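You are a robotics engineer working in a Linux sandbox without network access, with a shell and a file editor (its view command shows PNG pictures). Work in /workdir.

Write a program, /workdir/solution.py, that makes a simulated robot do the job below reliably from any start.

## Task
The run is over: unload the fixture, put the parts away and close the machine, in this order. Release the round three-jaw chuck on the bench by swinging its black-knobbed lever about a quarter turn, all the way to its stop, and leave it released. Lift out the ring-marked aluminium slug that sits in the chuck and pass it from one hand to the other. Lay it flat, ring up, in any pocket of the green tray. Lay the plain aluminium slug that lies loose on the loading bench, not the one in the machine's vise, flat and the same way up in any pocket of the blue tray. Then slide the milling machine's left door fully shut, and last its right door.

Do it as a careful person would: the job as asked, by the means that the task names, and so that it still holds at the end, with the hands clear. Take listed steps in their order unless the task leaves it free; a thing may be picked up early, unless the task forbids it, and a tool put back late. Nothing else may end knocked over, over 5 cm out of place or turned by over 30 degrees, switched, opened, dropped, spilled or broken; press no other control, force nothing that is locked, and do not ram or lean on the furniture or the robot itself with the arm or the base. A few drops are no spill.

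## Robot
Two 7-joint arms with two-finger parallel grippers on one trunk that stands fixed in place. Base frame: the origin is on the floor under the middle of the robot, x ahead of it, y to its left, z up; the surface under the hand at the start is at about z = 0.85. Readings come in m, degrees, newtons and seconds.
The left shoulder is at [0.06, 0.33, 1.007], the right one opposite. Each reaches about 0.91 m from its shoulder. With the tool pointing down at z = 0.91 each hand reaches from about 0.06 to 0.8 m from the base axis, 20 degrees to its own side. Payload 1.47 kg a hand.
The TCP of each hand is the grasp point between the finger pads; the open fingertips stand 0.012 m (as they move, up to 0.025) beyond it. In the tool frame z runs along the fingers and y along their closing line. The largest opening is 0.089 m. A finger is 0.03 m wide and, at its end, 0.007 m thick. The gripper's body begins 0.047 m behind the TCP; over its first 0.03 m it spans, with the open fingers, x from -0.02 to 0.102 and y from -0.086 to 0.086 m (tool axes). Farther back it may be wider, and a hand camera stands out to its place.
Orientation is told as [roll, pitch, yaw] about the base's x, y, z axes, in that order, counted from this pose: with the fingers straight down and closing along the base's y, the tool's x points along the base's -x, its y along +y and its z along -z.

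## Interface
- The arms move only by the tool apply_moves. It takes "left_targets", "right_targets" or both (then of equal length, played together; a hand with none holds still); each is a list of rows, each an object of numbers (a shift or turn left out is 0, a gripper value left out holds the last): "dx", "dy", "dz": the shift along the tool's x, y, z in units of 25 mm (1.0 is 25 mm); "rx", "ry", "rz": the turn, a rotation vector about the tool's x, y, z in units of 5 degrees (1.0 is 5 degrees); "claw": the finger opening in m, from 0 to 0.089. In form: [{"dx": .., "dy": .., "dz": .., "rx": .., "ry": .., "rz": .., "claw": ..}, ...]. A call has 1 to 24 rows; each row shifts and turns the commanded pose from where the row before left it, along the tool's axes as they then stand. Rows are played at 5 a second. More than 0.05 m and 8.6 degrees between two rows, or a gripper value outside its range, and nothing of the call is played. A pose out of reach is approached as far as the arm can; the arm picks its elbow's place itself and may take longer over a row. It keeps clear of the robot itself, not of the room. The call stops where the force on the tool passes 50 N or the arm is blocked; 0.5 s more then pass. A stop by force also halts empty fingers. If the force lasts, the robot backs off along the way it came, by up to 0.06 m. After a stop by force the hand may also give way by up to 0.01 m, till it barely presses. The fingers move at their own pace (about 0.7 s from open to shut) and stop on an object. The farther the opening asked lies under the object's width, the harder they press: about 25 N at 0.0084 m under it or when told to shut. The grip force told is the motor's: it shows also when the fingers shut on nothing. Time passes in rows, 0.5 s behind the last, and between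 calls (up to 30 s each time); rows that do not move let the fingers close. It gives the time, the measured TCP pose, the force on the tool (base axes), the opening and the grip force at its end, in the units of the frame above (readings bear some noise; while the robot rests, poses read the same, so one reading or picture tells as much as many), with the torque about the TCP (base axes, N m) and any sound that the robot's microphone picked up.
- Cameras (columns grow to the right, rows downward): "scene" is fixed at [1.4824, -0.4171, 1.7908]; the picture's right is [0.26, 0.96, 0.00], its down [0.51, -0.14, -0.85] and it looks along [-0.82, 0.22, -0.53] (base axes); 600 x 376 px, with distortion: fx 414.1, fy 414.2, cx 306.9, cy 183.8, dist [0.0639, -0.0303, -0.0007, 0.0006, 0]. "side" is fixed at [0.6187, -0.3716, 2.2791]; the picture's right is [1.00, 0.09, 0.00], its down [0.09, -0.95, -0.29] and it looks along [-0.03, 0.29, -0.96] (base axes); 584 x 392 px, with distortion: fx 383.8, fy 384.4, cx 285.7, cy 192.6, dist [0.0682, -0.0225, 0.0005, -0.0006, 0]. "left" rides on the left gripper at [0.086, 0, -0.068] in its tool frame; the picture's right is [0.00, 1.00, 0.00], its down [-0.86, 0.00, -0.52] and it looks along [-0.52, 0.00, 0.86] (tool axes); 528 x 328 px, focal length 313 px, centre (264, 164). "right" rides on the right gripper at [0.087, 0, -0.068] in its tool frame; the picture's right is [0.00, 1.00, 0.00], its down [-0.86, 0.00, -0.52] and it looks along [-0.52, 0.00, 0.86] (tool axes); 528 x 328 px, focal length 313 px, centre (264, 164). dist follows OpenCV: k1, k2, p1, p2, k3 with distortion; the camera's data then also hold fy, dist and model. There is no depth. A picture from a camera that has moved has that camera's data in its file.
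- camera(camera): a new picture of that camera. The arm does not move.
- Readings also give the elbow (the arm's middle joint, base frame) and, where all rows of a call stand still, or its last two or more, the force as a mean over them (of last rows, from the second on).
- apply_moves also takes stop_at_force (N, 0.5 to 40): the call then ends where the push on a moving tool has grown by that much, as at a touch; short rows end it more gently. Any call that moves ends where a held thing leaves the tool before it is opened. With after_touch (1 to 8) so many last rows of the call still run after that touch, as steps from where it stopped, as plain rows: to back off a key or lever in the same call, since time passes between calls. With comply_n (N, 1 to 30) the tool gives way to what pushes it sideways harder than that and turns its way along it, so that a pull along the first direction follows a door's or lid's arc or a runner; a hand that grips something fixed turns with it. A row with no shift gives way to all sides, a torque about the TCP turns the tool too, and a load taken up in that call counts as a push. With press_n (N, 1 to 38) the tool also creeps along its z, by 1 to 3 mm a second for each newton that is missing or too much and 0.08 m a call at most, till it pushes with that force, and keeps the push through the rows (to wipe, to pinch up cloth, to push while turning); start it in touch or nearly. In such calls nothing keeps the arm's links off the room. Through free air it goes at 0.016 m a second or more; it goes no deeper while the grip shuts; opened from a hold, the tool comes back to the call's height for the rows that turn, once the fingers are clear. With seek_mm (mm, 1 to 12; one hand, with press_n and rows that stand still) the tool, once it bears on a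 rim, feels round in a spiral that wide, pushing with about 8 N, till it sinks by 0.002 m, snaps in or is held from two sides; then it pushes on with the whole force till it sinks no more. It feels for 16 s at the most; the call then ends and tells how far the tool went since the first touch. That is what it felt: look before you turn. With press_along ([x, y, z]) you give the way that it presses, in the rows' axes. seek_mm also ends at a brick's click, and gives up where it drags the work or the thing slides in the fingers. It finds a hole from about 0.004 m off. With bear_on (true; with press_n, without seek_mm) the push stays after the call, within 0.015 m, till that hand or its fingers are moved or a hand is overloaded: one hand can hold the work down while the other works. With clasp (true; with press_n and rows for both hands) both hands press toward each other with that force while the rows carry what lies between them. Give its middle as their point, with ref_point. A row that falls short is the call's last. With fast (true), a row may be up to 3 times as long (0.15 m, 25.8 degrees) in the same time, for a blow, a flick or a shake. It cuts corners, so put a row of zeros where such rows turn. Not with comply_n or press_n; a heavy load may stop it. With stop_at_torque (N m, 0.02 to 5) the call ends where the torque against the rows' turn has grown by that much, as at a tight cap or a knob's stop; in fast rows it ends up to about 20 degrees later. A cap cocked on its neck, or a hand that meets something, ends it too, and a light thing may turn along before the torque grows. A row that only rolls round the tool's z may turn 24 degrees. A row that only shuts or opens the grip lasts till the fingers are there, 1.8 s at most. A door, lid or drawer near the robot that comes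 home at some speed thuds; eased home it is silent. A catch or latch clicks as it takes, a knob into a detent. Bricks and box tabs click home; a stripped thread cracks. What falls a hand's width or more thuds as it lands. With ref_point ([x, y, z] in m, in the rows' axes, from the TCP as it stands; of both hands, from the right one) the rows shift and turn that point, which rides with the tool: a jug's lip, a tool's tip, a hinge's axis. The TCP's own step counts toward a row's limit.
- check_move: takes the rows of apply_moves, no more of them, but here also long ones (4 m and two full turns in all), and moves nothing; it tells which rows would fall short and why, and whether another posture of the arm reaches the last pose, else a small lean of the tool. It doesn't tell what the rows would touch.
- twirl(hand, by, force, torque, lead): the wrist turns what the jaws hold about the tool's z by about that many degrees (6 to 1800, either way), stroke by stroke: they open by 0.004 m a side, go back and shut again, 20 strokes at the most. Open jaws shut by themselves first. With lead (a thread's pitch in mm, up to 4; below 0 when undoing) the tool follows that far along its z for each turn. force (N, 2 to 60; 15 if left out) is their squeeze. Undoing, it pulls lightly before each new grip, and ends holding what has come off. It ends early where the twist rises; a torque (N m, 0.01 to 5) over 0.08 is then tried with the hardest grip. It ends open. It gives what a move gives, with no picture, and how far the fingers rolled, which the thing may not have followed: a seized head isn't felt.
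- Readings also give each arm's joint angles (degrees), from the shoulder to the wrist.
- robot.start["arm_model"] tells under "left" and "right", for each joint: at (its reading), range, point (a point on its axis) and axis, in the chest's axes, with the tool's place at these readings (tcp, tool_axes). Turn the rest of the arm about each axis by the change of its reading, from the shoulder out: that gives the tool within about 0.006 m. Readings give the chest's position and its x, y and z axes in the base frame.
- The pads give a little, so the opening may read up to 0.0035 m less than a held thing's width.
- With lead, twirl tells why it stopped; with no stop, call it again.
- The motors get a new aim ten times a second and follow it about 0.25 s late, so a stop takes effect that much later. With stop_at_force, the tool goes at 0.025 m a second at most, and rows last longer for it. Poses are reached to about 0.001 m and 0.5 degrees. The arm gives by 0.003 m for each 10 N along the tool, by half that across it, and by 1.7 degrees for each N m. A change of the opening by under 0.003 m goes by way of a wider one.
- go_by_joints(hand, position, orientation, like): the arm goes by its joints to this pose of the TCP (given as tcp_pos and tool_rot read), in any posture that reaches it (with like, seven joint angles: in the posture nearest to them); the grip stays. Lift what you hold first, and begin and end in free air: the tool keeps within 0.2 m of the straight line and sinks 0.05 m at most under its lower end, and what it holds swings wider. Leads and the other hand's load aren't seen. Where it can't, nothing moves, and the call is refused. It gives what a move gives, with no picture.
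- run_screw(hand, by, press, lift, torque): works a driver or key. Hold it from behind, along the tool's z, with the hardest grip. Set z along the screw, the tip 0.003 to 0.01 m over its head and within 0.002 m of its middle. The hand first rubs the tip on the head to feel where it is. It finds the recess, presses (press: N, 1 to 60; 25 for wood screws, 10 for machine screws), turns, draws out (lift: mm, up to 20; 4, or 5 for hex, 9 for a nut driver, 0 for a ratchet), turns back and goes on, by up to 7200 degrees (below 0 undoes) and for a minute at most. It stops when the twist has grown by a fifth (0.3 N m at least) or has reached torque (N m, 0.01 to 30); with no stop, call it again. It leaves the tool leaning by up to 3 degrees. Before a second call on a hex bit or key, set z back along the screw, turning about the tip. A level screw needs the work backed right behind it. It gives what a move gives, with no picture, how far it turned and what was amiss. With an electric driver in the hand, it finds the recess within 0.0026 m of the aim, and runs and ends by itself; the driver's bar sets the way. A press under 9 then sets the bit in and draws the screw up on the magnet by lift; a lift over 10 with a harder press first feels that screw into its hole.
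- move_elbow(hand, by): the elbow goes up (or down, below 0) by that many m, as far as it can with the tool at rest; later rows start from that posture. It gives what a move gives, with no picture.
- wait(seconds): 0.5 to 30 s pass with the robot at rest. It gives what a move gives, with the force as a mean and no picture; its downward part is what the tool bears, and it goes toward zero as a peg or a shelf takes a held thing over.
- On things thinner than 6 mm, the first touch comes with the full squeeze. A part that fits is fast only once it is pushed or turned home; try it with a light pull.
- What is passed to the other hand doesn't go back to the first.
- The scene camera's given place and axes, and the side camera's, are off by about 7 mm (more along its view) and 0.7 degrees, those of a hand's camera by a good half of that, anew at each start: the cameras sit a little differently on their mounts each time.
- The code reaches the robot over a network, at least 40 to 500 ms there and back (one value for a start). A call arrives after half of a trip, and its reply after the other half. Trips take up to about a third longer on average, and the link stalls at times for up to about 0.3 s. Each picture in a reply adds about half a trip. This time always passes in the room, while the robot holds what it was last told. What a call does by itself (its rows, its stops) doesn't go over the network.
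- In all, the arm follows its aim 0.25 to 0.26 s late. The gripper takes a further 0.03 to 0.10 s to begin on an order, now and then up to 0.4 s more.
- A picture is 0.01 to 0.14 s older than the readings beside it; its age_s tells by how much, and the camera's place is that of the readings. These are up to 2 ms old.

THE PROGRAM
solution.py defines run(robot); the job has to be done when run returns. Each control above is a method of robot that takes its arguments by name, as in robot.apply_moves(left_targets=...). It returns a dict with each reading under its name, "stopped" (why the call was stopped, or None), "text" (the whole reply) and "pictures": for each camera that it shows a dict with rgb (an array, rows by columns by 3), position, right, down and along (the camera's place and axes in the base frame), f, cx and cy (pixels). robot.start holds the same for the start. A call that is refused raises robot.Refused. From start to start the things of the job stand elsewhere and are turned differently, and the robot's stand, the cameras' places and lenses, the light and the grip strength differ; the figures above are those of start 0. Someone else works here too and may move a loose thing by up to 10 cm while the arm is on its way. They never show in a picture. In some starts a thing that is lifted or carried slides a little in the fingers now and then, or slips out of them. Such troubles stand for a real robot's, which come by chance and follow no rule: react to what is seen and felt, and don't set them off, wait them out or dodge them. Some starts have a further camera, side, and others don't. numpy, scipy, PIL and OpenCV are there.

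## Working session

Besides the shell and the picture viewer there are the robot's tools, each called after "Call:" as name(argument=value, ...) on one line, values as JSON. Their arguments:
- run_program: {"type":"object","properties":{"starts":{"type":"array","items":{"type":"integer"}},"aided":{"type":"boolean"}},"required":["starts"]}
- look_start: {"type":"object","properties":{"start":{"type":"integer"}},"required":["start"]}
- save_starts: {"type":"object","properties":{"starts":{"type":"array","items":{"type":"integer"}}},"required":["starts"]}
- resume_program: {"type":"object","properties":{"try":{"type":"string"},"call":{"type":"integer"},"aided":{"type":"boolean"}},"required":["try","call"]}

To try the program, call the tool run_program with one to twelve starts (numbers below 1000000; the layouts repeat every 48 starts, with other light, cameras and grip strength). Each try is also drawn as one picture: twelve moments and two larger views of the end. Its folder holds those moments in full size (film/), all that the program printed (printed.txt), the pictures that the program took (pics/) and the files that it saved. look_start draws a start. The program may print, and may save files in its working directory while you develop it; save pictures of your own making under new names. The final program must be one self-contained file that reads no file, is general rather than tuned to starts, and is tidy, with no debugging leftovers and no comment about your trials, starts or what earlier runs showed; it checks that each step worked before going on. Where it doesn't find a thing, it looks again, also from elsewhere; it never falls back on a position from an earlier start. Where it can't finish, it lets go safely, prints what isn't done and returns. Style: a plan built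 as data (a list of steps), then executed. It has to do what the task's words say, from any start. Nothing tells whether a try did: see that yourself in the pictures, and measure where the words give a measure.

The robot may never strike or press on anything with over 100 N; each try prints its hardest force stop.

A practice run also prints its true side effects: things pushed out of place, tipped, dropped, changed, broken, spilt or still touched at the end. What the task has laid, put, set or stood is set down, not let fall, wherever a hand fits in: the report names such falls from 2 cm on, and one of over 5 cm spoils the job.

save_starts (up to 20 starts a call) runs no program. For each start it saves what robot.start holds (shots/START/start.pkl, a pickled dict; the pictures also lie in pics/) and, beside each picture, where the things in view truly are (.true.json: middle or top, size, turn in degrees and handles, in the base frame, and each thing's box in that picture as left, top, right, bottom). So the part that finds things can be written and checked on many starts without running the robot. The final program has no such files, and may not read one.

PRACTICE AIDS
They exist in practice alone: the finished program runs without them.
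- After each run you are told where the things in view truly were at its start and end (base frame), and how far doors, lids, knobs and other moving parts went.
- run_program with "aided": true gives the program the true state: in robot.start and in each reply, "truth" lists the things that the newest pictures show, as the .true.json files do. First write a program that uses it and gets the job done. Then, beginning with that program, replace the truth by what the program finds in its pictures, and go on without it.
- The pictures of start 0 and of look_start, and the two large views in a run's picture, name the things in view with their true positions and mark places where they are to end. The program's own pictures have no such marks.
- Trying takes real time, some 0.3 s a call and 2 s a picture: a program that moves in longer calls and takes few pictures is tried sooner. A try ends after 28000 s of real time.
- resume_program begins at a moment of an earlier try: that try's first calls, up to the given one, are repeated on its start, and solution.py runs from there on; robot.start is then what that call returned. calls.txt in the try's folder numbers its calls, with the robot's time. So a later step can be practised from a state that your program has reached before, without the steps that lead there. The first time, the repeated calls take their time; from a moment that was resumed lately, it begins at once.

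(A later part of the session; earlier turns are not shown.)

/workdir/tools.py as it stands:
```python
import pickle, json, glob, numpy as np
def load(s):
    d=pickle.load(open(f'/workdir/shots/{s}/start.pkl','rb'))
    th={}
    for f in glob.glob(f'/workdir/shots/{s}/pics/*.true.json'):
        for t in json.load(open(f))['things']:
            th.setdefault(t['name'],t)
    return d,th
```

```bash
cd /workdir; python3 -c "
from tools import *
for s in range(48):
    d,t=load(s)
    def g(n,k): return t.get(n,{}).get(k)
    print(s,'pl',g('round aluminium slug','centre'),g('round aluminium slug','size'),'gr',g('done tray','top'),g('done tray','size'),g('done tray','yaw'),'bl',g('raw tray','top'),g('raw tray','yaw'),'L',g('left sliding door','handles'),g('left sliding door','now'),'R',g('right sliding door','handles'),g('right sliding door','now'), set(t)-{'chuck lever','ring-marked aluminium slug','done tray','raw tray','round aluminium slug','left sliding door','right sliding door'} or '')
"
```

```text
0 pl [0.434, 0.463, 0.865] [0.058, 0.058, 0.03] gr [0.313, -0.378, 0.855] [0.218, 0.145] -122.0 bl [0.326, -0.047, 0.855] 14.0 L [[0.878, 0.313, 1.16]] 0.353 R [[0.878, -0.454, 1.16]] 0.353 
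1 pl [0.267, 0.623, 0.865] [0.058, 0.058, 0.03] gr [0.336, -0.103, 0.855] [0.218, 0.145] -56.0 bl [0.367, 0.207, 0.855] 100.0 L [[0.878, 0.464, 1.16]] 0.353 R [[0.878, -0.304, 1.16]] 0.353 
2 pl [0.343, 0.476, 0.865] [0.058, 0.058, 0.03] gr [0.332, -0.103, 0.855] [0.218, 0.145] 160.0 bl [0.337, 0.171, 0.855] 15.0 L [[0.878, 0.464, 1.16]] 0.353 R [[0.878, -0.304, 1.16]] 0.353 
3 pl [0.485, 0.417, 0.865] [0.058, 0.058, 0.03] gr [0.332, -0.347, 0.855] [0.218, 0.145] -49.0 bl [0.363, 0.129, 0.855] 116.0 L [[0.878, 0.364, 1.16]] 0.353 R [[0.878, -0.404, 1.16]] 0.353 
4 pl [0.411, 0.531, 0.865] [0.058, 0.058, 0.03] gr [0.349, -0.301, 0.855] [0.218, 0.145] 81.0 bl [0.332, 0.164, 0.855] 49.0 L [[0.878, 0.363, 1.16]] 0.353 R [[0.878, -0.404, 1.16]] 0.353 
5 pl [0.3, 0.481, 0.865] [0.058, 0.058, 0.03] gr [0.347, -0.3, 0.855] [0.218, 0.145] -21.0 bl [0.409, 0.087, 0.855] 87.0 L [[0.878, 0.363, 1.16]] 0.353 R [[0.878, -0.404, 1.16]] 0.353 
6 pl [0.292, 0.281, 0.865] [0.058, 0.058, 0.03] gr [0.348, -0.362, 0.855] [0.218, 0.145] 68.0 bl [0.353, 0.012, 0.855] -145.0 L [[0.878, 0.364, 1.16]] 0.353 R [[0.878, -0.404, 1.16]] 0.353 
7 pl [0.351, 0.293, 0.865] [0.058, 0.058, 0.03] gr [0.388, -0.302, 0.855] [0.218, 0.145] -91.0 bl [0.324, 0.004, 0.855] 174.0 L [[0.878, 0.313, 1.16]] 0.353 R [[0.878, -0.454, 1.16]] 0.353 
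8 pl [0.313, 0.327, 0.865] [0.058, 0.058, 0.03] gr [0.342, -0.296, 0.855] [0.218, 0.145] -135.0 bl [0.373, 0.134, 0.855] 179.0 L [[0.878, 0.363, 1.16]] 0.353 R [[0.878, -0.404, 1.16]] 0.353 
9 pl [0.353, 0.397, 0.865] [0.058, 0.058, 0.03] gr [0.305, -0.296, 0.855] [0.218, 0.145] 69.0 bl [0.33, 0.119, 0.855] -85.0 L [[0.878, 0.363, 1.16]] 0.353 R [[0.878, -0.404, 1.16]] 0.353 
10 pl [0.461, 0.251, 0.865] [0.058, 0.058, 0.03] gr [0.327, -0.384, 0.855] [0.218, 0.145] 158.0 bl [0.319, 0.219, 0.855] 88.0 L [[0.878, 0.363, 1.16]] 0.353 R [[0.878, -0.404, 1.16]] 0.353 
11 pl [0.538, 0.454, 0.865] [0.058, 0.058, 0.03] gr [0.282, -0.334, 0.855] [0.218, 0.145] 87.0 bl [0.364, 0.053, 0.855] 100.0 L [[0.878, 0.364, 1.16]] 0.353 R [[0.878, -0.404, 1.16]] 0.353 
12 pl [0.48, 0.424, 0.865] [0.058, 0.058, 0.03] gr [0.342, -0.248, 0.855] [0.218, 0.145] 95.0 bl [0.34, 0.097, 0.855] 47.0 L [[0.878, 0.364, 1.16]] 0.353 R [[0.878, -0.404, 1.16]] 0.353 
13 pl [0.397, 0.174, 0.865] [0.058, 0.058, 0.03] gr [0.311, -0.309, 0.855] [0.218, 0.145] 88.0 bl [0.404, -0.051, 0.855] 92.0 L [[0.878, 0.363, 1.16]] 0.353 R [[0.878, -0.404, 1.16]] 0.353 
14 pl [0.49, 0.326, 0.865] [0.058, 0.058, 0.03] gr [0.339, -0.372, 0.855] [0.218, 0.145] -12.0 bl [0.355, 0.164, 0.855] 177.0 L [[0.878, 0.363, 1.16]] 0.353 R [[0.878, -0.404, 1.16]] 0.353 
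15 pl [0.3, 0.245, 0.865] [0.058, 0.058, 0.03] gr [0.318, -0.346, 0.855] [0.218, 0.145] -52.0 bl [0.336, 0.065, 0.855] 86.0 L [[0.878, 0.363, 1.16]] 0.353 R [[0.878, -0.404, 1.16]] 0.353 
16 pl [0.53, 0.362, 0.865] [0.058, 0.058, 0.03] gr [0.354, -0.118, 0.855] [0.218, 0.145] -83.0 bl [0.328, 0.269, 0.855] 130.0 L [[0.878, 0.464, 1.16]] 0.353 R [[0.878, -0.304, 1.16]] 0.353 
17 pl [0.382, 0.468, 0.865] [0.058, 0.058, 0.03] gr [0.36, -0.156, 0.855] [0.218, 0.145] -130.0 bl [0.356, 0.265, 0.855] 64.0 L [[0.878, 0.363, 1.16]] 0.353 R [[0.878, -0.404, 1.16]] 0.353 
18 pl [0.272, 0.32, 0.865] [0.058, 0.058, 0.03] gr [0.322, -0.336, 0.855] [0.218, 0.145] -114.0 bl [0.348, 0.077, 0.855] -8.0 L [[0.878, 0.313, 1.16]] 0.353 R [[0.878, -0.454, 1.16]] 0.353 
19 pl [0.417, 0.461, 0.865] [0.058, 0.058, 0.03] gr [0.368, -0.233, 0.855] [0.218, 0.145] 86.0 bl [0.325, 0.012, 0.855] 2.0 L [[0.878, 0.363, 1.16]] 0.353 R [[0.878, -0.404, 1.16]] 0.353 
20 pl [0.469, 0.32, 0.865] [0.058, 0.058, 0.03] gr [0.343, -0.236, 0.855] [0.218, 0.145] 34.0 bl [0.354, 0.055, 0.855] -19.0 L [[0.878, 0.363, 1.16]] 0.353 R [[0.878, -0.404, 1.16]] 0.353 
21 pl [0.338, 0.448, 0.865] [0.058, 0.058, 0.03] gr [0.368, -0.291, 0.855] [0.218, 0.145] -86.0 bl [0.342, 0.003, 0.855] 168.0 L [[0.878, 0.363, 1.16]] 0.353 R [[0.878, -0.404, 1.16]] 0.353 
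22 pl [0.363, 0.608, 0.865] [0.058, 0.058, 0.03] gr [0.349, -0.202, 0.855] [0.218, 0.145] -77.0 bl [0.365, 0.272, 0.855] 173.0 L [[0.878, 0.464, 1.16]] 0.353 R [[0.878, -0.304, 1.16]] 0.353 {'ink pad', 'green parts tray', 'inspection stamp'}
23 pl [0.41, 0.395, 0.865] [0.058, 0.058, 0.03] gr [0.349, -0.292, 0.855] [0.218, 0.145] 55.0 bl [0.33, 0.128, 0.855] 129.0 L [[0.878, 0.363, 1.16]] 0.353 R [[0.878, -0.404, 1.16]] 0.353 
24 pl [0.503, 0.488, 0.865] [0.058, 0.058, 0.03] gr [0.336, -0.177, 0.855] [0.218, 0.145] -163.0 bl [0.444, 0.28, 0.855] -172.0 L [[0.878, 0.363, 1.16]] 0.353 R [[0.878, -0.404, 1.16]] 0.353 
25 pl [0.548, 0.25, 0.865] [0.058, 0.058, 0.03] gr [0.341, -0.224, 0.855] [0.218, 0.145] -64.0 bl [0.344, 0.194, 0.855] -178.0 L [[0.878, 0.364, 1.16]] 0.353 R [[0.878, -0.404, 1.16]] 0.353 
26 pl [0.272, 0.512, 0.865] [0.058, 0.058, 0.03] gr [0.378, -0.275, 0.855] [0.218, 0.145] -95.0 bl [0.29, 0.082, 0.855] -97.0 L [[0.878, 0.363, 1.16]] 0.353 R [[0.878, -0.404, 1.16]] 0.353 
27 pl [0.436, 0.124, 0.865] [0.058, 0.058, 0.03] gr [0.354, -0.29, 0.855] [0.218, 0.145] 6.0 bl [0.285, 0.122, 0.855] -88.0 L [[0.878, 0.363, 1.16]] 0.353 R [[0.878, -0.404, 1.16]] 0.353 
28 pl [0.312, 0.444, 0.865] [0.058, 0.058, 0.03] gr [0.298, -0.397, 0.855] [0.218, 0.145] -79.0 bl [0.379, -0.033, 0.855] 97.0 L [[0.878, 0.363, 1.16]] 0.353 R [[0.878, -0.404, 1.16]] 0.353 
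29 pl [0.474, 0.291, 0.865] [0.058, 0.058, 0.03] gr [0.372, -0.234, 0.855] [0.218, 0.145] 105.0 bl [0.341, 0.082, 0.855] -75.0 L [[0.878, 0.363, 1.16]] 0.353 R [[0.878, -0.404, 1.16]] 0.353 
30 pl [0.532, 0.488, 0.865] [0.058, 0.058, 0.03] gr [0.381, -0.275, 0.855] [0.218, 0.145] -91.0 bl [0.375, 0.133, 0.855] 79.0 L [[0.878, 0.363, 1.16]] 0.353 R [[0.878, -0.404, 1.16]] 0.353 
31 pl [0.509, 0.433, 0.865] [0.058, 0.058, 0.03] gr [0.292, -0.375, 0.855] [0.218, 0.145] -94.0 bl [0.329, 0.288, 0.855] 116.0 L [[0.878, 0.363, 1.16]] 0.353 R [[0.878, -0.404, 1.16]] 0.353 
32 pl [0.466, 0.527, 0.865] [0.058, 0.058, 0.03] gr [0.326, -0.233, 0.855] [0.218, 0.145] 4.0 bl [0.352, 0.112, 0.855] 159.0 L [[0.878, 0.363, 1.16]] 0.353 R [[0.878, -0.404, 1.16]] 0.353 
33 pl [0.501, 0.598, 0.865] [0.058, 0.058, 0.03] gr [0.336, -0.164, 0.855] [0.218, 0.145] -29.0 bl [0.342, 0.215, 0.855] 97.0 L [[0.878, 0.464, 1.16]] 0.353 R [[0.878, -0.304, 1.16]] 0.353 {'ink pad', 'green parts tray', 'inspection stamp'}
34 pl [0.485, 0.496, 0.865] [0.058, 0.058, 0.03] gr [0.295, -0.385, 0.855] [0.218, 0.145] 89.0 bl [0.312, 0.113, 0.855] -176.0 L [[0.878, 0.363, 1.16]] 0.353 R [[0.878, -0.404, 1.16]] 0.353 
35 pl [0.278, 0.265, 0.865] [0.058, 0.058, 0.03] gr [0.318, -0.275, 0.855] [0.218, 0.145] -64.0 bl [0.347, 0.053, 0.855] -39.0 L [[0.878, 0.363, 1.16]] 0.353 R [[0.878, -0.404, 1.16]] 0.353 
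36 pl [0.296, 0.568, 0.865] [0.058, 0.058, 0.03] gr [0.364, -0.231, 0.855] [0.218, 0.145] 77.0 bl [0.337, 0.129, 0.855] -42.0 L [[0.878, 0.463, 1.16]] 0.353 R [[0.878, -0.304, 1.16]] 0.353 
37 pl [0.469, 0.373, 0.865] [0.058, 0.058, 0.03] gr [0.321, -0.295, 0.855] [0.218, 0.145] 19.0 bl [0.345, -0.024, 0.855] 176.0 L [[0.878, 0.414, 1.16]] 0.353 R [[0.878, -0.354, 1.16]] 0.353 
38 pl [0.385, 0.535, 0.865] [0.058, 0.058, 0.03] gr [0.34, -0.216, 0.855] [0.218, 0.145] 103.0 bl [0.355, 0.06, 0.855] -7.0 L [[0.878, 0.464, 1.16]] 0.353 R [[0.878, -0.304, 1.16]] 0.353 {'ink pad', 'green parts tray', 'inspection stamp'}
39 pl [0.415, 0.601, 0.865] [0.058, 0.058, 0.03] gr [0.347, -0.291, 0.855] [0.218, 0.145] -48.0 bl [0.308, 0.091, 0.855] -179.0 L [[0.878, 0.464, 1.16]] 0.353 R [[0.878, -0.304, 1.16]] 0.353 
40 pl [0.446, 0.579, 0.865] [0.058, 0.058, 0.03] gr [0.347, -0.072, 0.855] [0.218, 0.145] -68.0 bl [0.352, 0.213, 0.855] -49.0 L [[0.878, 0.464, 1.16]] 0.353 R [[0.878, -0.304, 1.16]] 0.353 {'ink pad', 'inspection stamp'}
41 pl [0.476, 0.23, 0.865] [0.058, 0.058, 0.03] gr [0.354, -0.279, 0.855] [0.218, 0.145] -122.0 bl [0.303, 0.099, 0.855] 78.0 L [[0.878, 0.363, 1.16]] 0.353 R [[0.878, -0.404, 1.16]] 0.353 
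42 pl [0.453, 0.354, 0.865] [0.058, 0.058, 0.03] gr [0.308, -0.249, 0.855] [0.218, 0.145] -97.0 bl [0.359, 0.148, 0.855] 162.0 L [[0.878, 0.363, 1.16]] 0.353 R [[0.878, -0.404, 1.16]] 0.353 
43 pl [0.385, 0.505, 0.865] [0.058, 0.058, 0.03] gr [0.331, -0.181, 0.855] [0.218, 0.145] 58.0 bl [0.296, 0.131, 0.855] 100.0 L [[0.878, 0.414, 1.16]] 0.353 R [[0.878, -0.354, 1.16]] 0.353 
44 pl [0.437, 0.326, 0.865] [0.058, 0.058, 0.03] gr [0.312, -0.4, 0.855] [0.218, 0.145] -112.0 bl [0.396, -0.128, 0.855] -88.0 L [[0.878, 0.313, 1.16]] 0.353 R [[0.878, -0.454, 1.16]] 0.353 
45 pl [0.509, 0.255, 0.865] [0.058, 0.058, 0.03] gr [0.348, -0.243, 0.855] [0.218, 0.145] 59.0 bl [0.338, 0.14, 0.855] 89.0 L [[0.878, 0.363, 1.16]] 0.353 R [[0.878, -0.404, 1.16]] 0.353 
46 pl [0.341, 0.411, 0.865] [0.058, 0.058, 0.03] gr [0.344, -0.197, 0.855] [0.218, 0.145] 118.0 bl [0.301, 0.143, 0.855] 106.0 L [[0.878, 0.363, 1.16]] 0.353 R [[0.878, -0.404, 1.16]] 0.353 
47 pl [0.412, 0.513, 0.865] [0.058, 0.058, 0.03] gr [0.306, -0.149, 0.855] [0.218, 0.145] -101.0 bl [0.339, 0.14, 0.855] 21.0 L [[0.878, 0.363, 1.16]] 0.353 R [[0.878, -0.404, 1.16]] 0.353 
```

```bash
cd /workdir; python3 -c "
from tools import *
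import cv2
for s in (22,33,38,40):
    d,t=load(s)
    for n in ('ink pad','green parts tray','inspection stamp'):
        if n in t: print(s,t[n])
def sheet(starts,cam,name,cols=4):
    ims=[]
    for s in starts:
        d,t=load(s)
        im=d['pictures'][cam]['rgb'].copy()
        im=cv2.resize(im,(480,300),interpolation=cv2.INTER_AREA)
        cv2.putText(im,str(s),(5,20),0,0.7,(255,255,0),2)
        ims.append(im)
    rows=[np.hstack(ims[i:i+cols]) for i in range(0,len(ims),cols)]
    cv2.imwrite(name,np.vstack(rows)[:,:,::-1])
import os; os.makedirs('v',exist_ok=True)
sheet(range(0,16),'side','v/side0.png')
sheet(range(0,16),'scene','v/scene0.png')
sheet(range(0,16),'left','v/left0.png')
for s in range(0,48,3):
    d,t=load(s); print(s,d['left_tcp_pos'],d['left_tool_rot'],d['right_tcp_pos'],d['right_tool_rot'],d['pictures']['scene']['position'],d['chest position'],d['left_joint angles'],d['right_joint angles'])
"
```

```text
22 {'name': 'ink pad', 'centre': [0.525, -0.26, 0.856], 'size': [0.09, 0.06, 0.013], 'yaw': -93.0, 'tilt': 0, 'foot_top_z': [0.85, 0.863], 'box': [254, 162, 270, 176]}
22 {'name': 'green parts tray', 'centre': [0.349, -0.202, 0.859], 'size': [0.226, 0.153, 0.018], 'yaw': -77.0, 'tilt': 0, 'foot_top_z': [0.85, 0.868], 'box': [265, 138, 303, 168]}
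22 {'name': 'inspection stamp', 'centre': [0.525, -0.15, 0.885], 'size': [0.052, 0.028, 0.07], 'yaw': -85.0, 'tilt': 0, 'foot_top_z': [0.85, 0.92], 'box': [271, 172, 279, 181]}
33 {'name': 'ink pad', 'centre': [0.525, -0.26, 0.856], 'size': [0.09, 0.06, 0.013], 'yaw': -93.0, 'tilt': 0, 'foot_top_z': [0.85, 0.863], 'box': [333, 279, 356, 306]}
33 {'name': 'green parts tray', 'centre': [0.336, -0.164, 0.859], 'size': [0.226, 0.153, 0.018], 'yaw': -29.0, 'tilt': 0, 'foot_top_z': [0.85, 0.868], 'box': [266, 282, 327, 333]}
33 {'name': 'inspection stamp', 'centre': [0.525, -0.15, 0.885], 'size': [0.052, 0.028, 0.07], 'yaw': -85.0, 'tilt': 0, 'foot_top_z': [0.85, 0.92], 'box': [320, 266, 333, 279]}
38 {'name': 'ink pad', 'centre': [0.525, -0.26, 0.856], 'size': [0.09, 0.06, 0.013], 'yaw': -93.0, 'tilt': 0, 'foot_top_z': [0.85, 0.863], 'box': [304, 304, 325, 332]}
38 {'name': 'green parts tray', 'centre': [0.34, -0.216, 0.859], 'size': [0.226, 0.153, 0.018], 'yaw': 103.0, 'tilt': 0, 'foot_top_z': [0.85, 0.868], 'box': [235, 286, 298, 360]}
38 {'name': 'inspection stamp', 'centre': [0.525, -0.15, 0.885], 'size': [0.052, 0.028, 0.07], 'yaw': -85.0, 'tilt': 0, 'foot_top_z': [0.85, 0.92], 'box': [300, 282, 311, 297]}
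40 {'name': 'ink pad', 'centre': [0.525, -0.26, 0.856], 'size': [0.09, 0.06, 0.013], 'yaw': -93.0, 'tilt': 0, 'foot_top_z': [0.85, 0.863], 'box': [185, 362, 219, 394]}
40 {'name': 'inspection stamp', 'centre': [0.525, -0.15, 0.885], 'size': [0.052, 0.028, 0.07], 'yaw': -85.0, 'tilt': 0, 'foot_top_z': [0.85, 0.92], 'box': [210, 330, 225, 352]}
0 [0.2741, 0.1657, 1.3157] [0.0, 0.0, 0.0] [0.3158, -0.0524, 1.3156] [0.1, 0.1, -0.1] [ 1.4824 -0.4171  1.7908] [0.0001, -0.0, 1.0071] [45.9, -18.3, -5.1, 73.0, -2.0, 125.2, -140.1] [41.7, 4.1, 6.3, 49.2, -0.4, 126.7, -132.2]
3 [0.2612, 0.1855, 1.3159] [0.0, 0.0, 0.0] [0.3107, -0.0774, 1.3152] [0.0, 0.0, 0.0] [0.7893 1.0007 2.2508] [-0.0001, -0.0, 1.0071] [51.8, -22.2, -8.7, 75.7, -4.1, 126.2, -138.6] [37.8, -1.5, 7.1, 56.2, 0.2, 125.2, -134.9]
6 [0.2678, 0.176, 1.3157] [0.0, 0.0, 0.0] [0.3186, -0.0311, 1.3153] [0.0, 0.0, 0.0] [ 0.7877 -1.0117  2.3114] [0.0, 0.0, 1.007] [51.3, -20.4, -8.4, 74.4, -3.6, 125.7, -138.7] [45.8, 9.7, 4.7, 41.4, -1.0, 128.8, -130.3]
9 [0.2591, 0.1884, 1.3157] [0.0, 0.0, 0.0] [0.3118, -0.0739, 1.3156] [0.0, 0.0, 0.0] [ 0.7844 -1.0209  1.7295] [0.0, -0.0, 1.0068] [54.7, -23.0, -10.1, 76.1, -4.9, 126.4, -137.6] [41.0, -0.7, 4.4, 55.3, 0.1, 125.4, -134.5]
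12 [0.252, 0.1979, 1.3156] [0.0, 0.0, 0.0] [0.3119, -0.0727, 1.3154] [0.0, 0.0, 0.0] [ 1.4559 -0.4088  1.8036] [-0.0, -0.0001, 1.007] [50.3, -24.5, -7.9, 77.4, -4.1, 126.9, -139.3] [38.0, -0.5, 7.5, 55.1, 0.1, 125.4, -134.4]
15 [0.2763, 0.1622, 1.3158] [0.0, 0.0, 0.0] [0.318, -0.0387, 1.3156] [0.0, 0.0, 0.0] [0.7493 1.0101 2.287 ] [-0.0, -0.0001, 1.007] [50.6, -17.8, -7.9, 72.4, -2.9, 125.2, -138.6] [45.2, 7.7, 4.2, 44.3, -0.7, 128.0, -131.1]
18 [0.267, 0.1772, 1.3409] [0.0, 0.0, 0.0] [0.3144, -0.0604, 1.3154] [0.1, 0.1, -0.1] [ 0.7631 -1.1611  2.2308] [0.0001, 0.0, 1.0071] [53.1, -15.4, -10.2, 63.7, -3.6, 131.4, -139.1] [42.3, 2.3, 4.6, 51.5, -0.1, 126.2, -133.1]
21 [0.2391, 0.2135, 1.3157] [0.0, 0.0, 0.0] [0.3183, -0.0367, 1.3156] [0.0, 0.0, 0.0] [ 1.5012 -0.3259  1.7642] [-0.0001, 0.0001, 1.007] [53.7, -27.7, -9.2, 79.2, -5.4, 128.1, -137.9] [45.3, 8.3, 4.4, 43.5, -0.8, 128.3, -130.8]
24 [0.228, 0.2253, 1.3453] [0.0, 0.0, 0.0] [0.3195, -0.0077, 1.3147] [0.1, -0.1, 0.0] [ 1.387  -0.567   1.7789] [-0.0001, 0.0002, 1.007] [58.5, -24.5, -11.5, 68.7, -6.7, 135.1, -136.7] [48.1, 22.3, 9.1, 20.9, -5.1, 136.7, -127.3]
27 [0.2771, 0.1608, 1.3157] [0.0, 0.0, 0.0] [0.3069, -0.0916, 1.3155] [0.0, 0.0, -0.1] [ 1.4739 -0.4069  1.7793] [-0.0001, -0.0001, 1.007] [54.3, -17.7, -10.1, 72.2, -3.7, 125.2, -137.5] [41.1, -4.3, 2.6, 59.5, 0.2, 124.8, -136.2]
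30 [0.2444, 0.2075, 1.3156] [0.0, 0.0, 0.0] [0.318, -0.0385, 1.3156] [0.0, 0.0, 0.0] [ 1.4064 -0.3725  1.8927] [0.0001, 0.0, 1.0069] [53.7, -26.6, -9.3, 78.5, -5.3, 127.6, -137.9] [45.2, 7.7, 4.2, 44.3, -0.7, 128.0, -131.1]
33 [0.2277, 0.2255, 1.3421] [0.0, 0.0, 0.0] [0.327, -0.3301, 1.2292] [0.0, 0.0, 0.0] [0.7856 1.2329 2.112 ] [-0.0001, -0.0, 1.0071] [58.7, -25.3, -11.4, 70.2, -6.8, 134.4, -136.4] [-51.5, -37.4, 25.5, 99.6, 16.7, 114.1, 156.2]
36 [0.2419, 0.2104, 1.3156] [0.0, 0.0, 0.0] [0.3185, -0.0347, 1.3156] [0.0, 0.0, -0.1] [ 0.7877 -0.9245  2.2963] [0.0, 0.0, 1.007] [57.0, -27.4, -10.7, 78.8, -6.2, 128.0, -136.4] [38.6, 8.9, 13.6, 42.9, -2.6, 128.4, -129.5]
39 [0.2607, 0.2926, 1.3156] [0.0, 0.0, 0.0] [0.3197, -0.0143, 1.3157] [0.1, 0.0, -0.1] [ 0.769  -1.1589  1.9965] [0.0001, 0.0001, 1.0071] [67.9, -34.2, -21.2, 78.9, -16.0, 132.3, -140.8] [49.5, 16.2, 1.9, 31.3, -0.6, 132.4, -129.0]
42 [0.2707, 0.1713, 1.3156] [0.0, 0.0, 0.0] [0.314, -0.0638, 1.3155] [0.0, 0.0, 0.0] [ 1.4578 -0.5003  1.7384] [-0.0001, -0.0001, 1.007] [54.2, -19.7, -10.0, 73.7, -4.1, 125.6, -137.7] [41.0, 1.5, 5.6, 52.6, -0.2, 125.9, -133.5]
45 [0.2616, 0.1847, 1.3156] [0.0, 0.0, 0.0] [0.3165, -0.0496, 1.3154] [0.0, 0.0, 0.0] [ 1.2319 -0.3096  2.0674] [-0.0, 0.0001, 1.0069] [50.9, -22.1, -8.2, 75.7, -3.8, 126.1, -139.0] [44.7, 4.7, 3.3, 48.5, -0.3, 126.8, -132.2]
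```

View /workdir/v/side0.png

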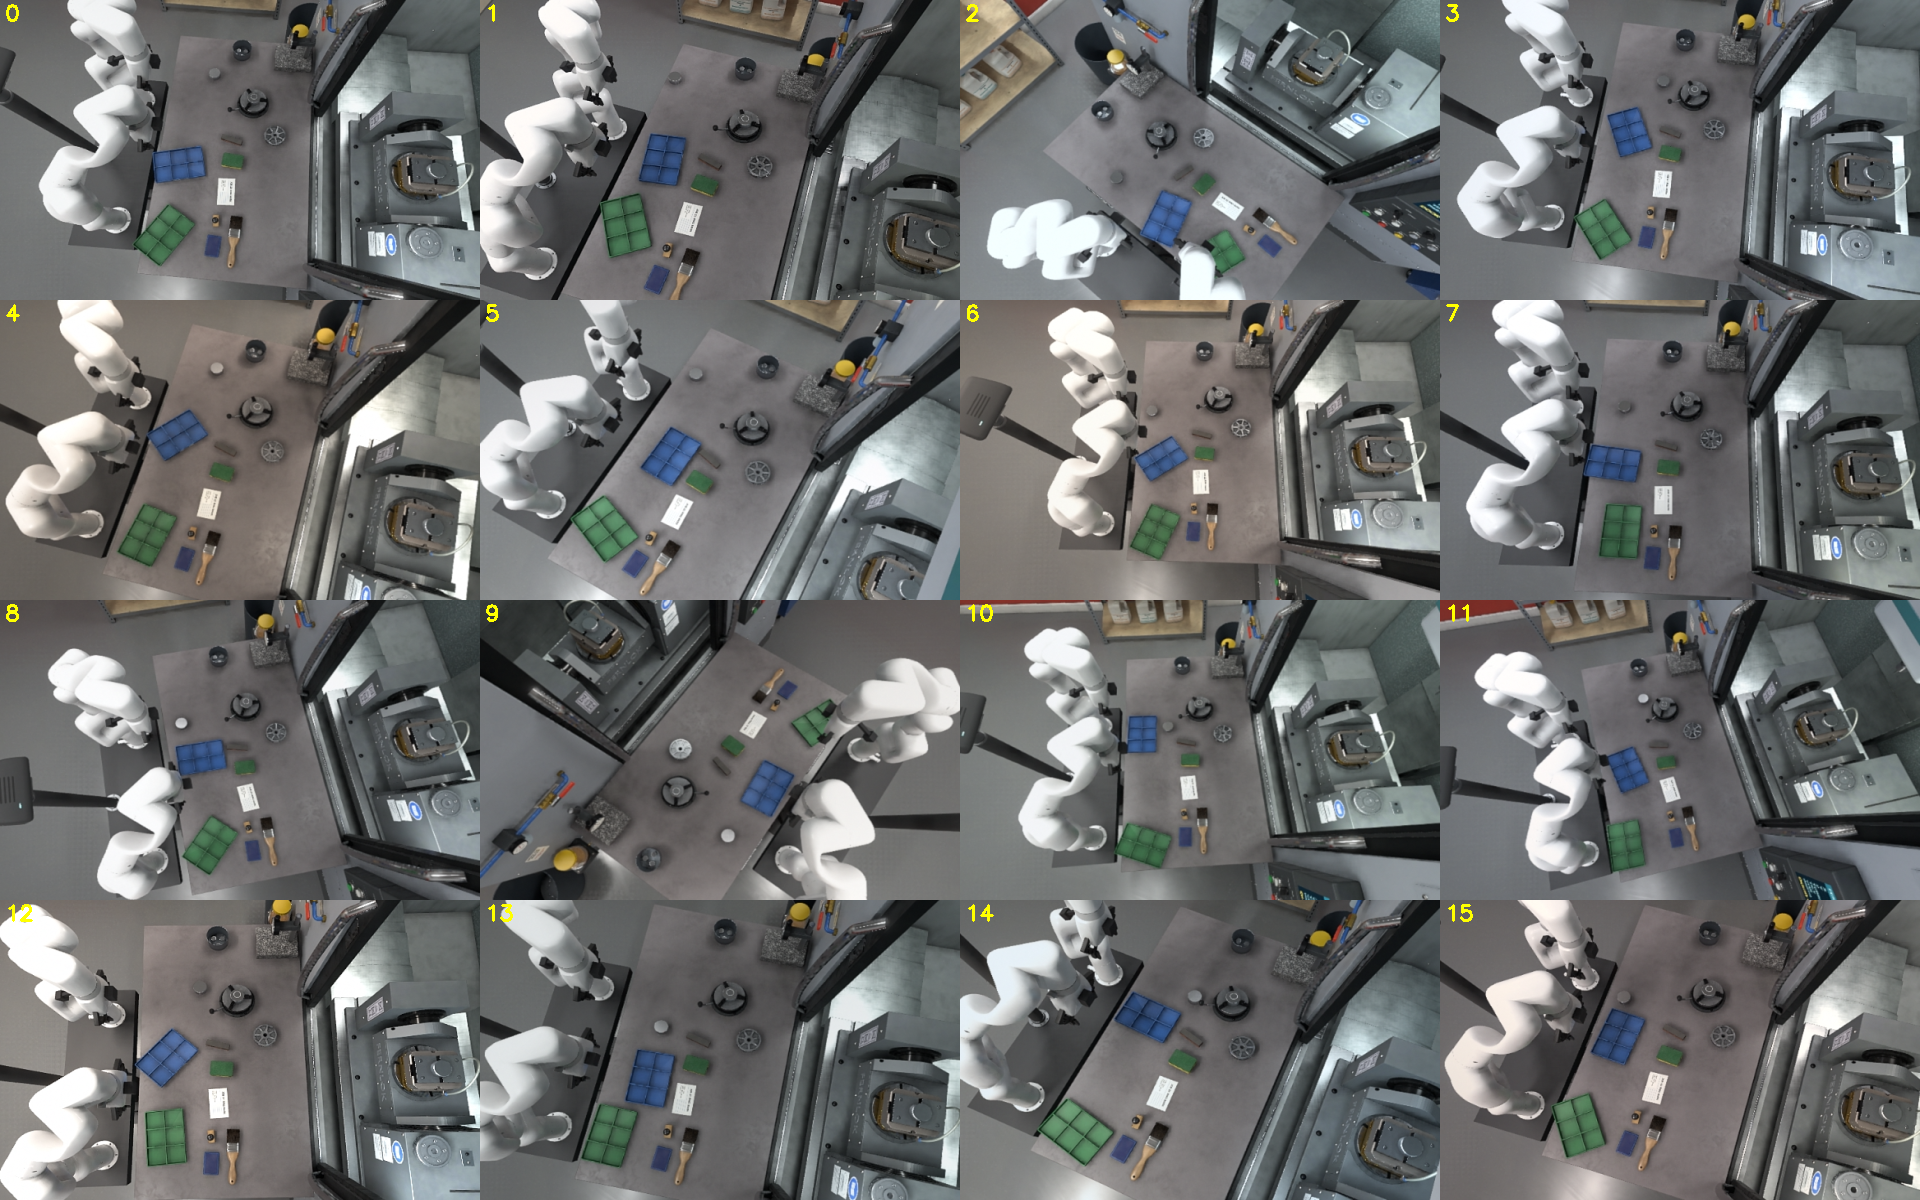

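View /workdir/v/scene0.png

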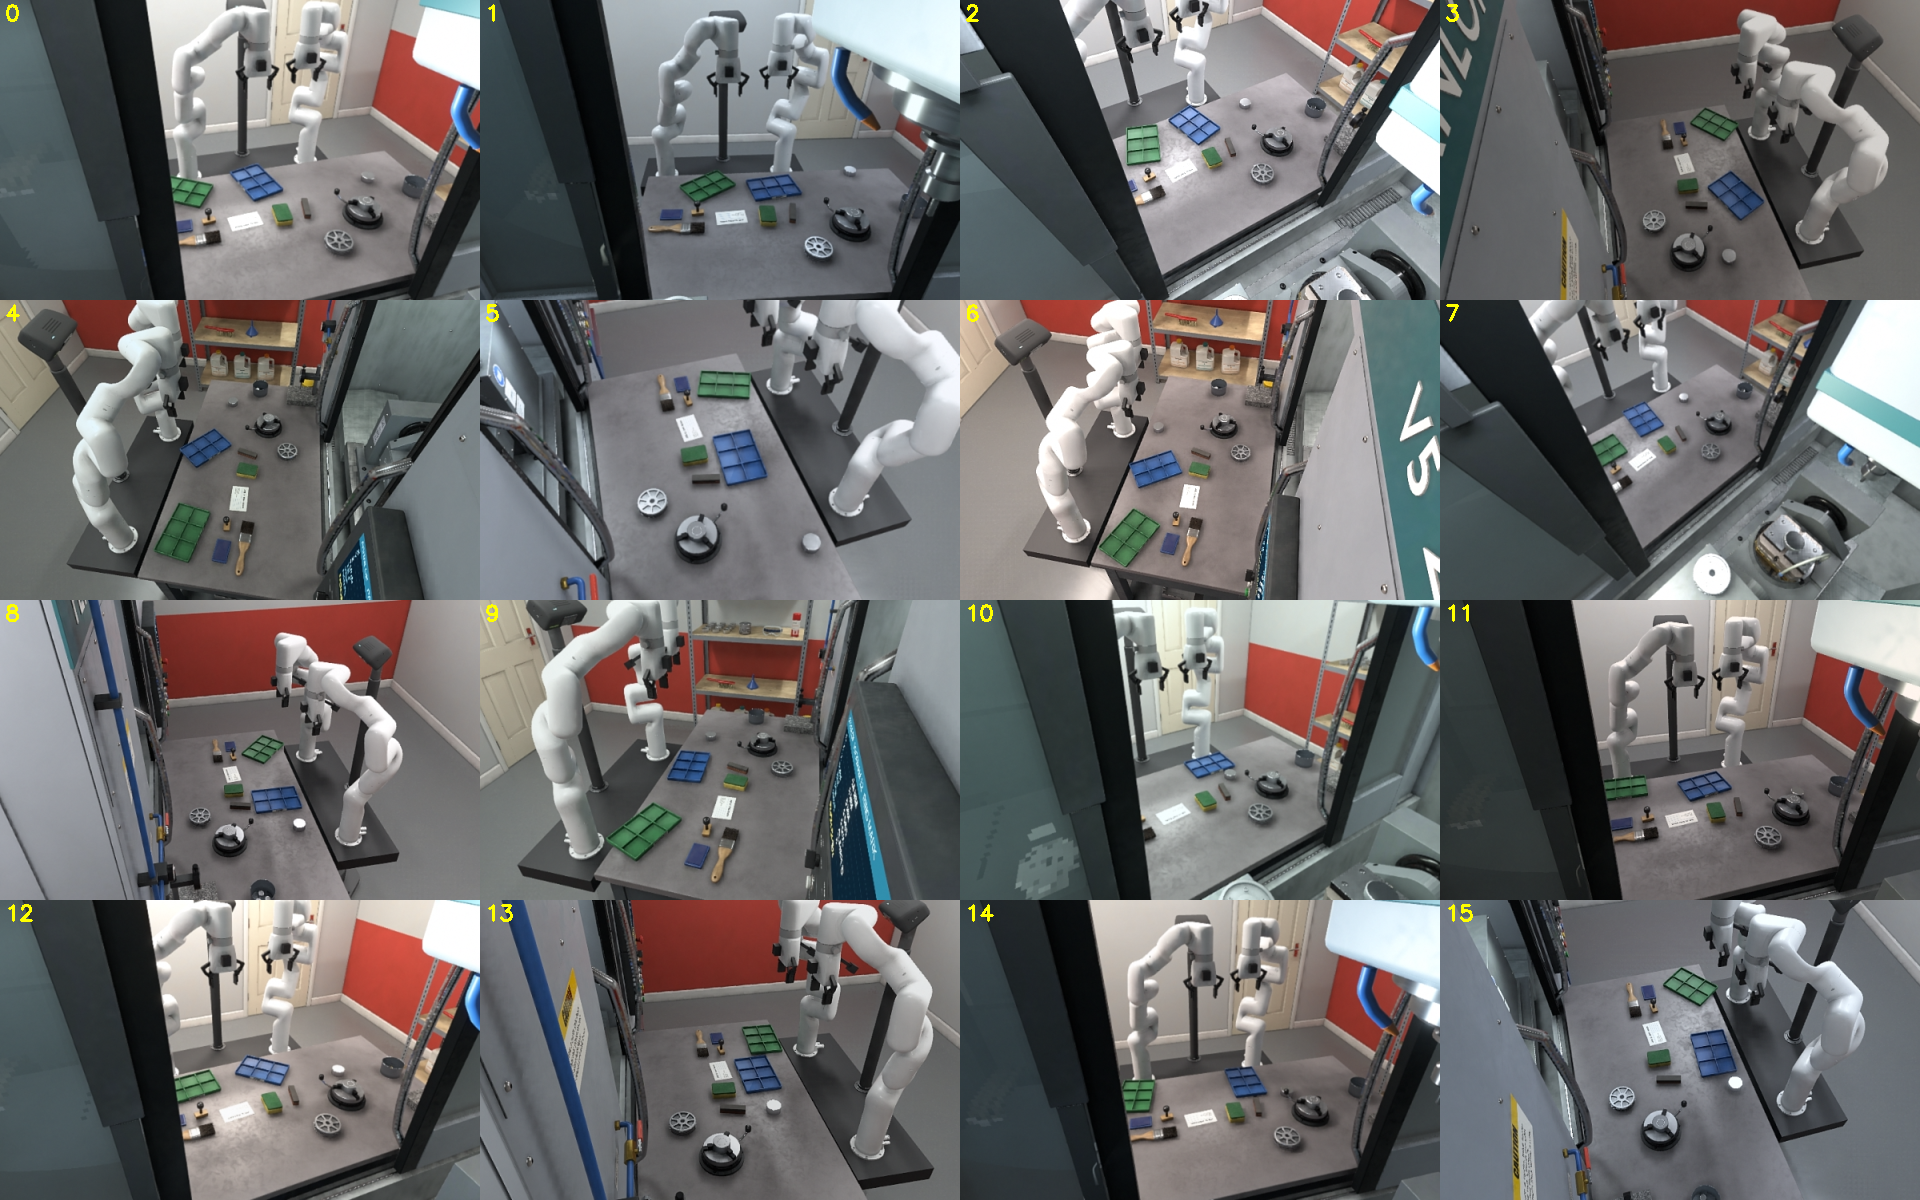

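View /workdir/v/left0.png

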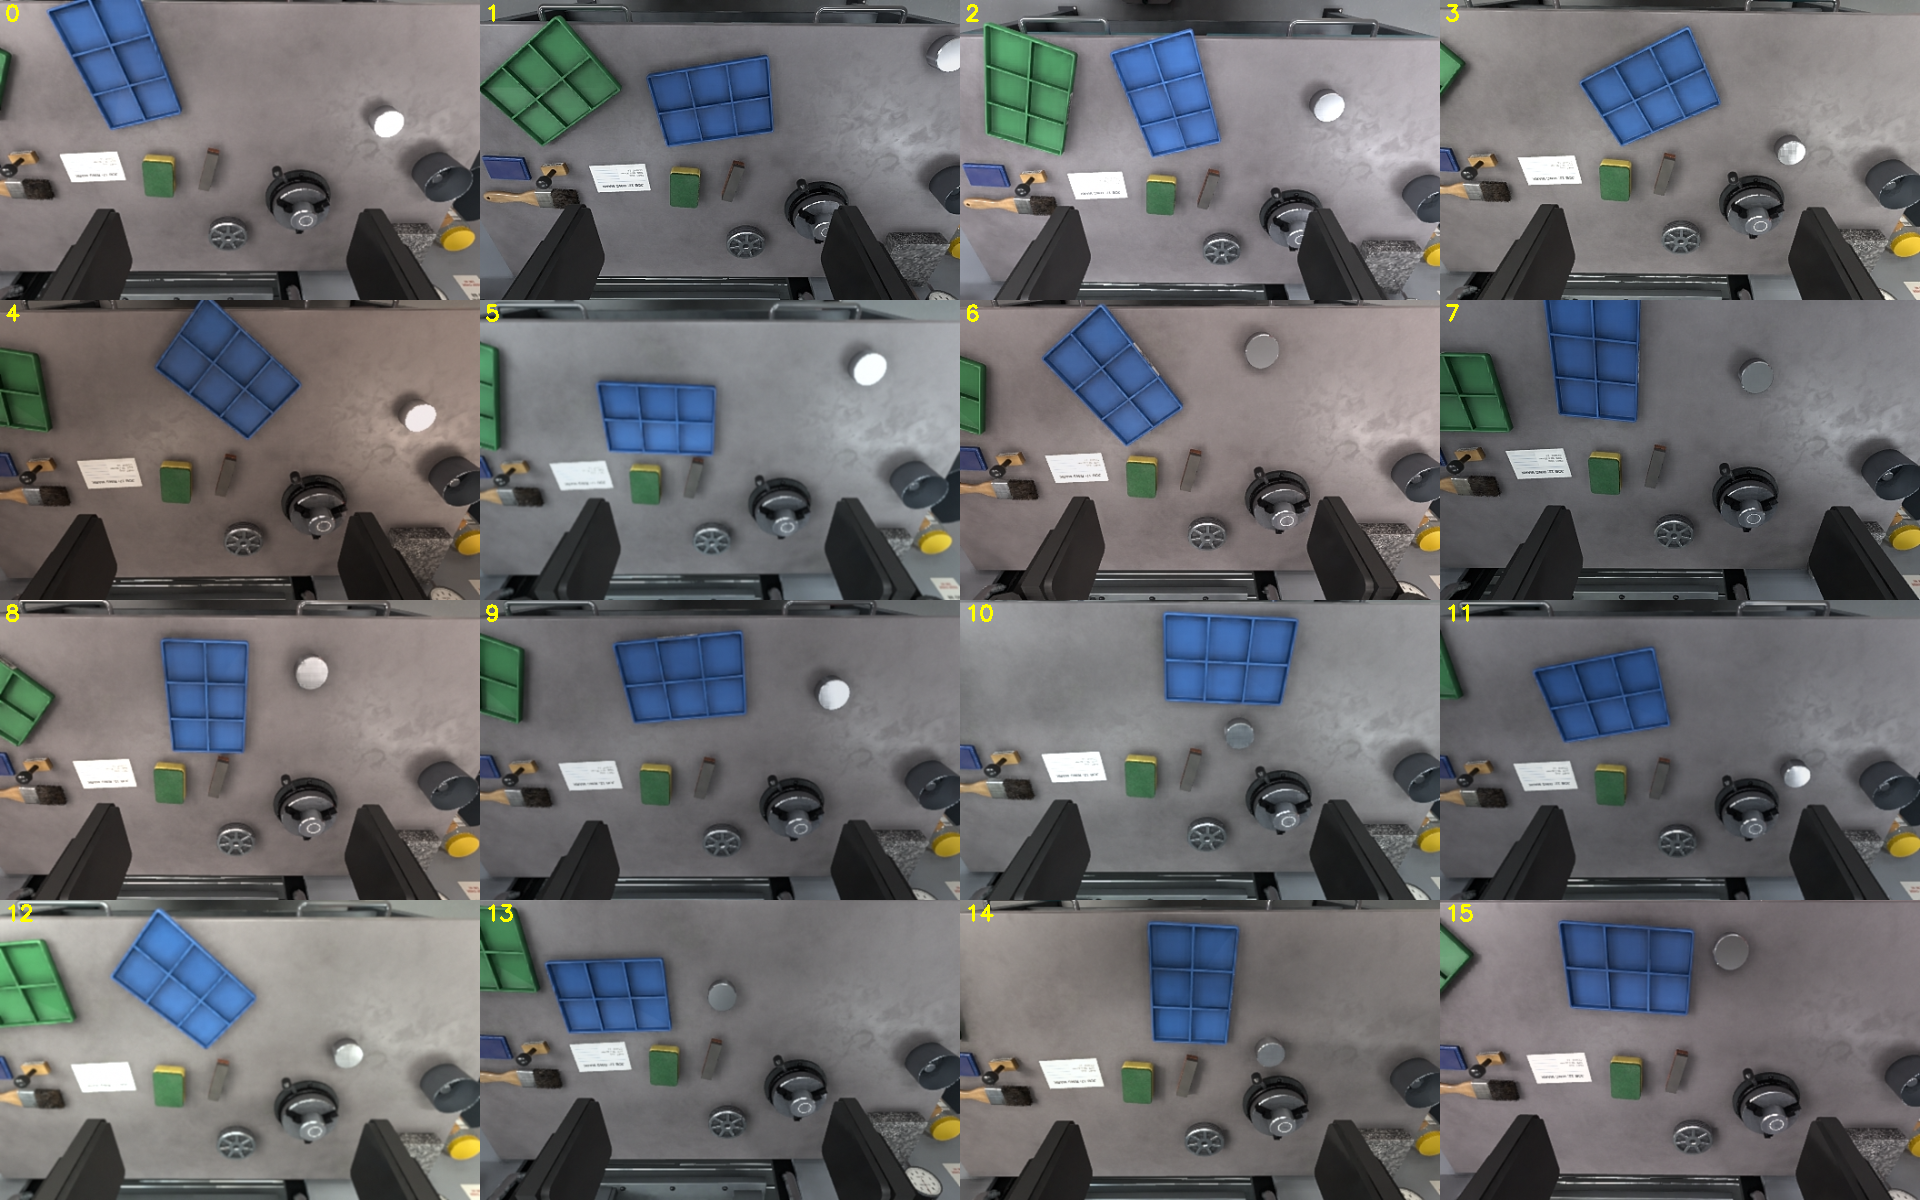

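```bash
cd /workdir; mkdir -p dev; cat > dev/base.py <<'EOF'
import numpy as np, cv2
from scipy.spatial.transform import Rotation as Rot
R0=np.diag([-1.,1.,-1.])
def rpy2R(r): return Rot.from_euler('xyz',r,degrees=True).as_matrix()@R0
def R2rpy(R): return Rot.from_matrix(R@R0).as_euler('xyz',degrees=True)
def rot(axis,deg):
    a=np.array(axis,float); return Rot.from_rotvec(a/np.linalg.norm(a)*np.radians(deg)).as_matrix()
def frame(z,x):
    z=np.array(z,float); z/=np.linalg.norm(z); x=np.array(x,float); x=x-z*(x@z); x/=np.linalg.norm(x)
    return np.column_stack([x,np.cross(z,x),z])
class B:
    def __init__(s,robot): s.r=robot; s.last=robot.start
    def pose(s,h): return np.array(s.last[h+'_tcp_pos']),rpy2R(s.last[h+'_tool_rot'])
    def rows(s,p,R,p1,R1,step=0.04,ang=8,claw=None):
        w=Rot.from_matrix(R.T@R1).as_rotvec()
        n=int(max(1,np.ceil(np.linalg.norm(p1-p)/step),np.ceil(np.degrees(np.linalg.norm(w))/ang)))
        out=[]
        for i in range(n):
            Ri=R@Rot.from_rotvec(w*i/n).as_matrix()
            d=Ri.T@(p1-p)/n/0.025; t=np.degrees(w)/n/5
            row=dict(dx=d[0],dy=d[1],dz=d[2],rx=t[0],ry=t[1],rz=t[2])
            row={k:float(v) for k,v in row.items()}
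            if claw is not None: row['claw']=claw
            out.append(row)
        return out
    def move(s,h,p1,R1=None,step=0.04,ang=8,claw=None,**kw):
        p,R=s.pose(h); p1=np.array(p1,float); R1=R if R1 is None else R1
        rows=s.rows(p,R,p1,R1,step,ang,claw)
        for i in range(0,len(rows),24):
            s.last=s.r.apply_moves(**{h+'_targets':rows[i:i+24]},**kw)
            if s.last['stopped']: break
        p,R=s.pose(h)
        print(h,'t',s.last['time_s'],'err mm',np.round((p-p1)*1000,1),'deg %.1f'%np.degrees(Rot.from_matrix(R.T@R1).magnitude()),'stop',s.last['stopped'],'F',s.last[h+'_wrist_force'],'w',s.last[h+'_gripper_width'],'q',s.last[h+'_joint angles'],list(s.last.get('pictures',{})))
        return s.last
    def grip(s,h,w):
        s.last=s.r.apply_moves(**{h+'_targets':[dict(claw=w)]})
        print('grip',h,s.last['time_s'],s.last[h+'_gripper_width'],s.last[h+'_gripper_force'],s.last[h+'_wrist_force'],s.last['stopped'])
    def shot(s,c):
        r=s.r.camera(camera=c); return r['pictures'][c]
EOF
cat dev/base.py > solution.py; cat >> solution.py <<'EOF'
def run(robot):
    b=B(robot)
    r=b.move('right',[0.35,-0.3,1.25]); print(r['text']); print(r.keys())
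    b.move('left',[0.60,0.31,1.08]); r=robot.camera(camera='left'); print(r['text']); print(r.keys())
    b.move('left',[0.60,0.31,0.99]); b.shot('left')
    b.move('left',[0.66,0.29,1.06],rot([0,1,0],25)@R0); b.shot('left')
    b.move('left',[0.55,0.31,1.02],rot([0,1,0],-25)@R0); b.shot('left')
    b.move('left',[0.55,0.31,1.16],rot([0,1,0],-60)@R0); b.shot('left')
    b.move('left',[0.72,0.25,1.16],rot([0,1,0],-70)@R0); b.shot('left')
    b.move('right',[0.55,-0.35,1.16],rot([0,1,0],-60)@R0); b.shot('right')
    b.move('right',[0.72,-0.38,1.16],rot([0,1,0],-70)@R0); b.shot('right')
    b.move('right',[0.55,-0.15,1.16],rot([0,0,1],45)@rot([0,1,0],-60)@R0); b.shot('right')
EOF
```

```text
(no output)
```

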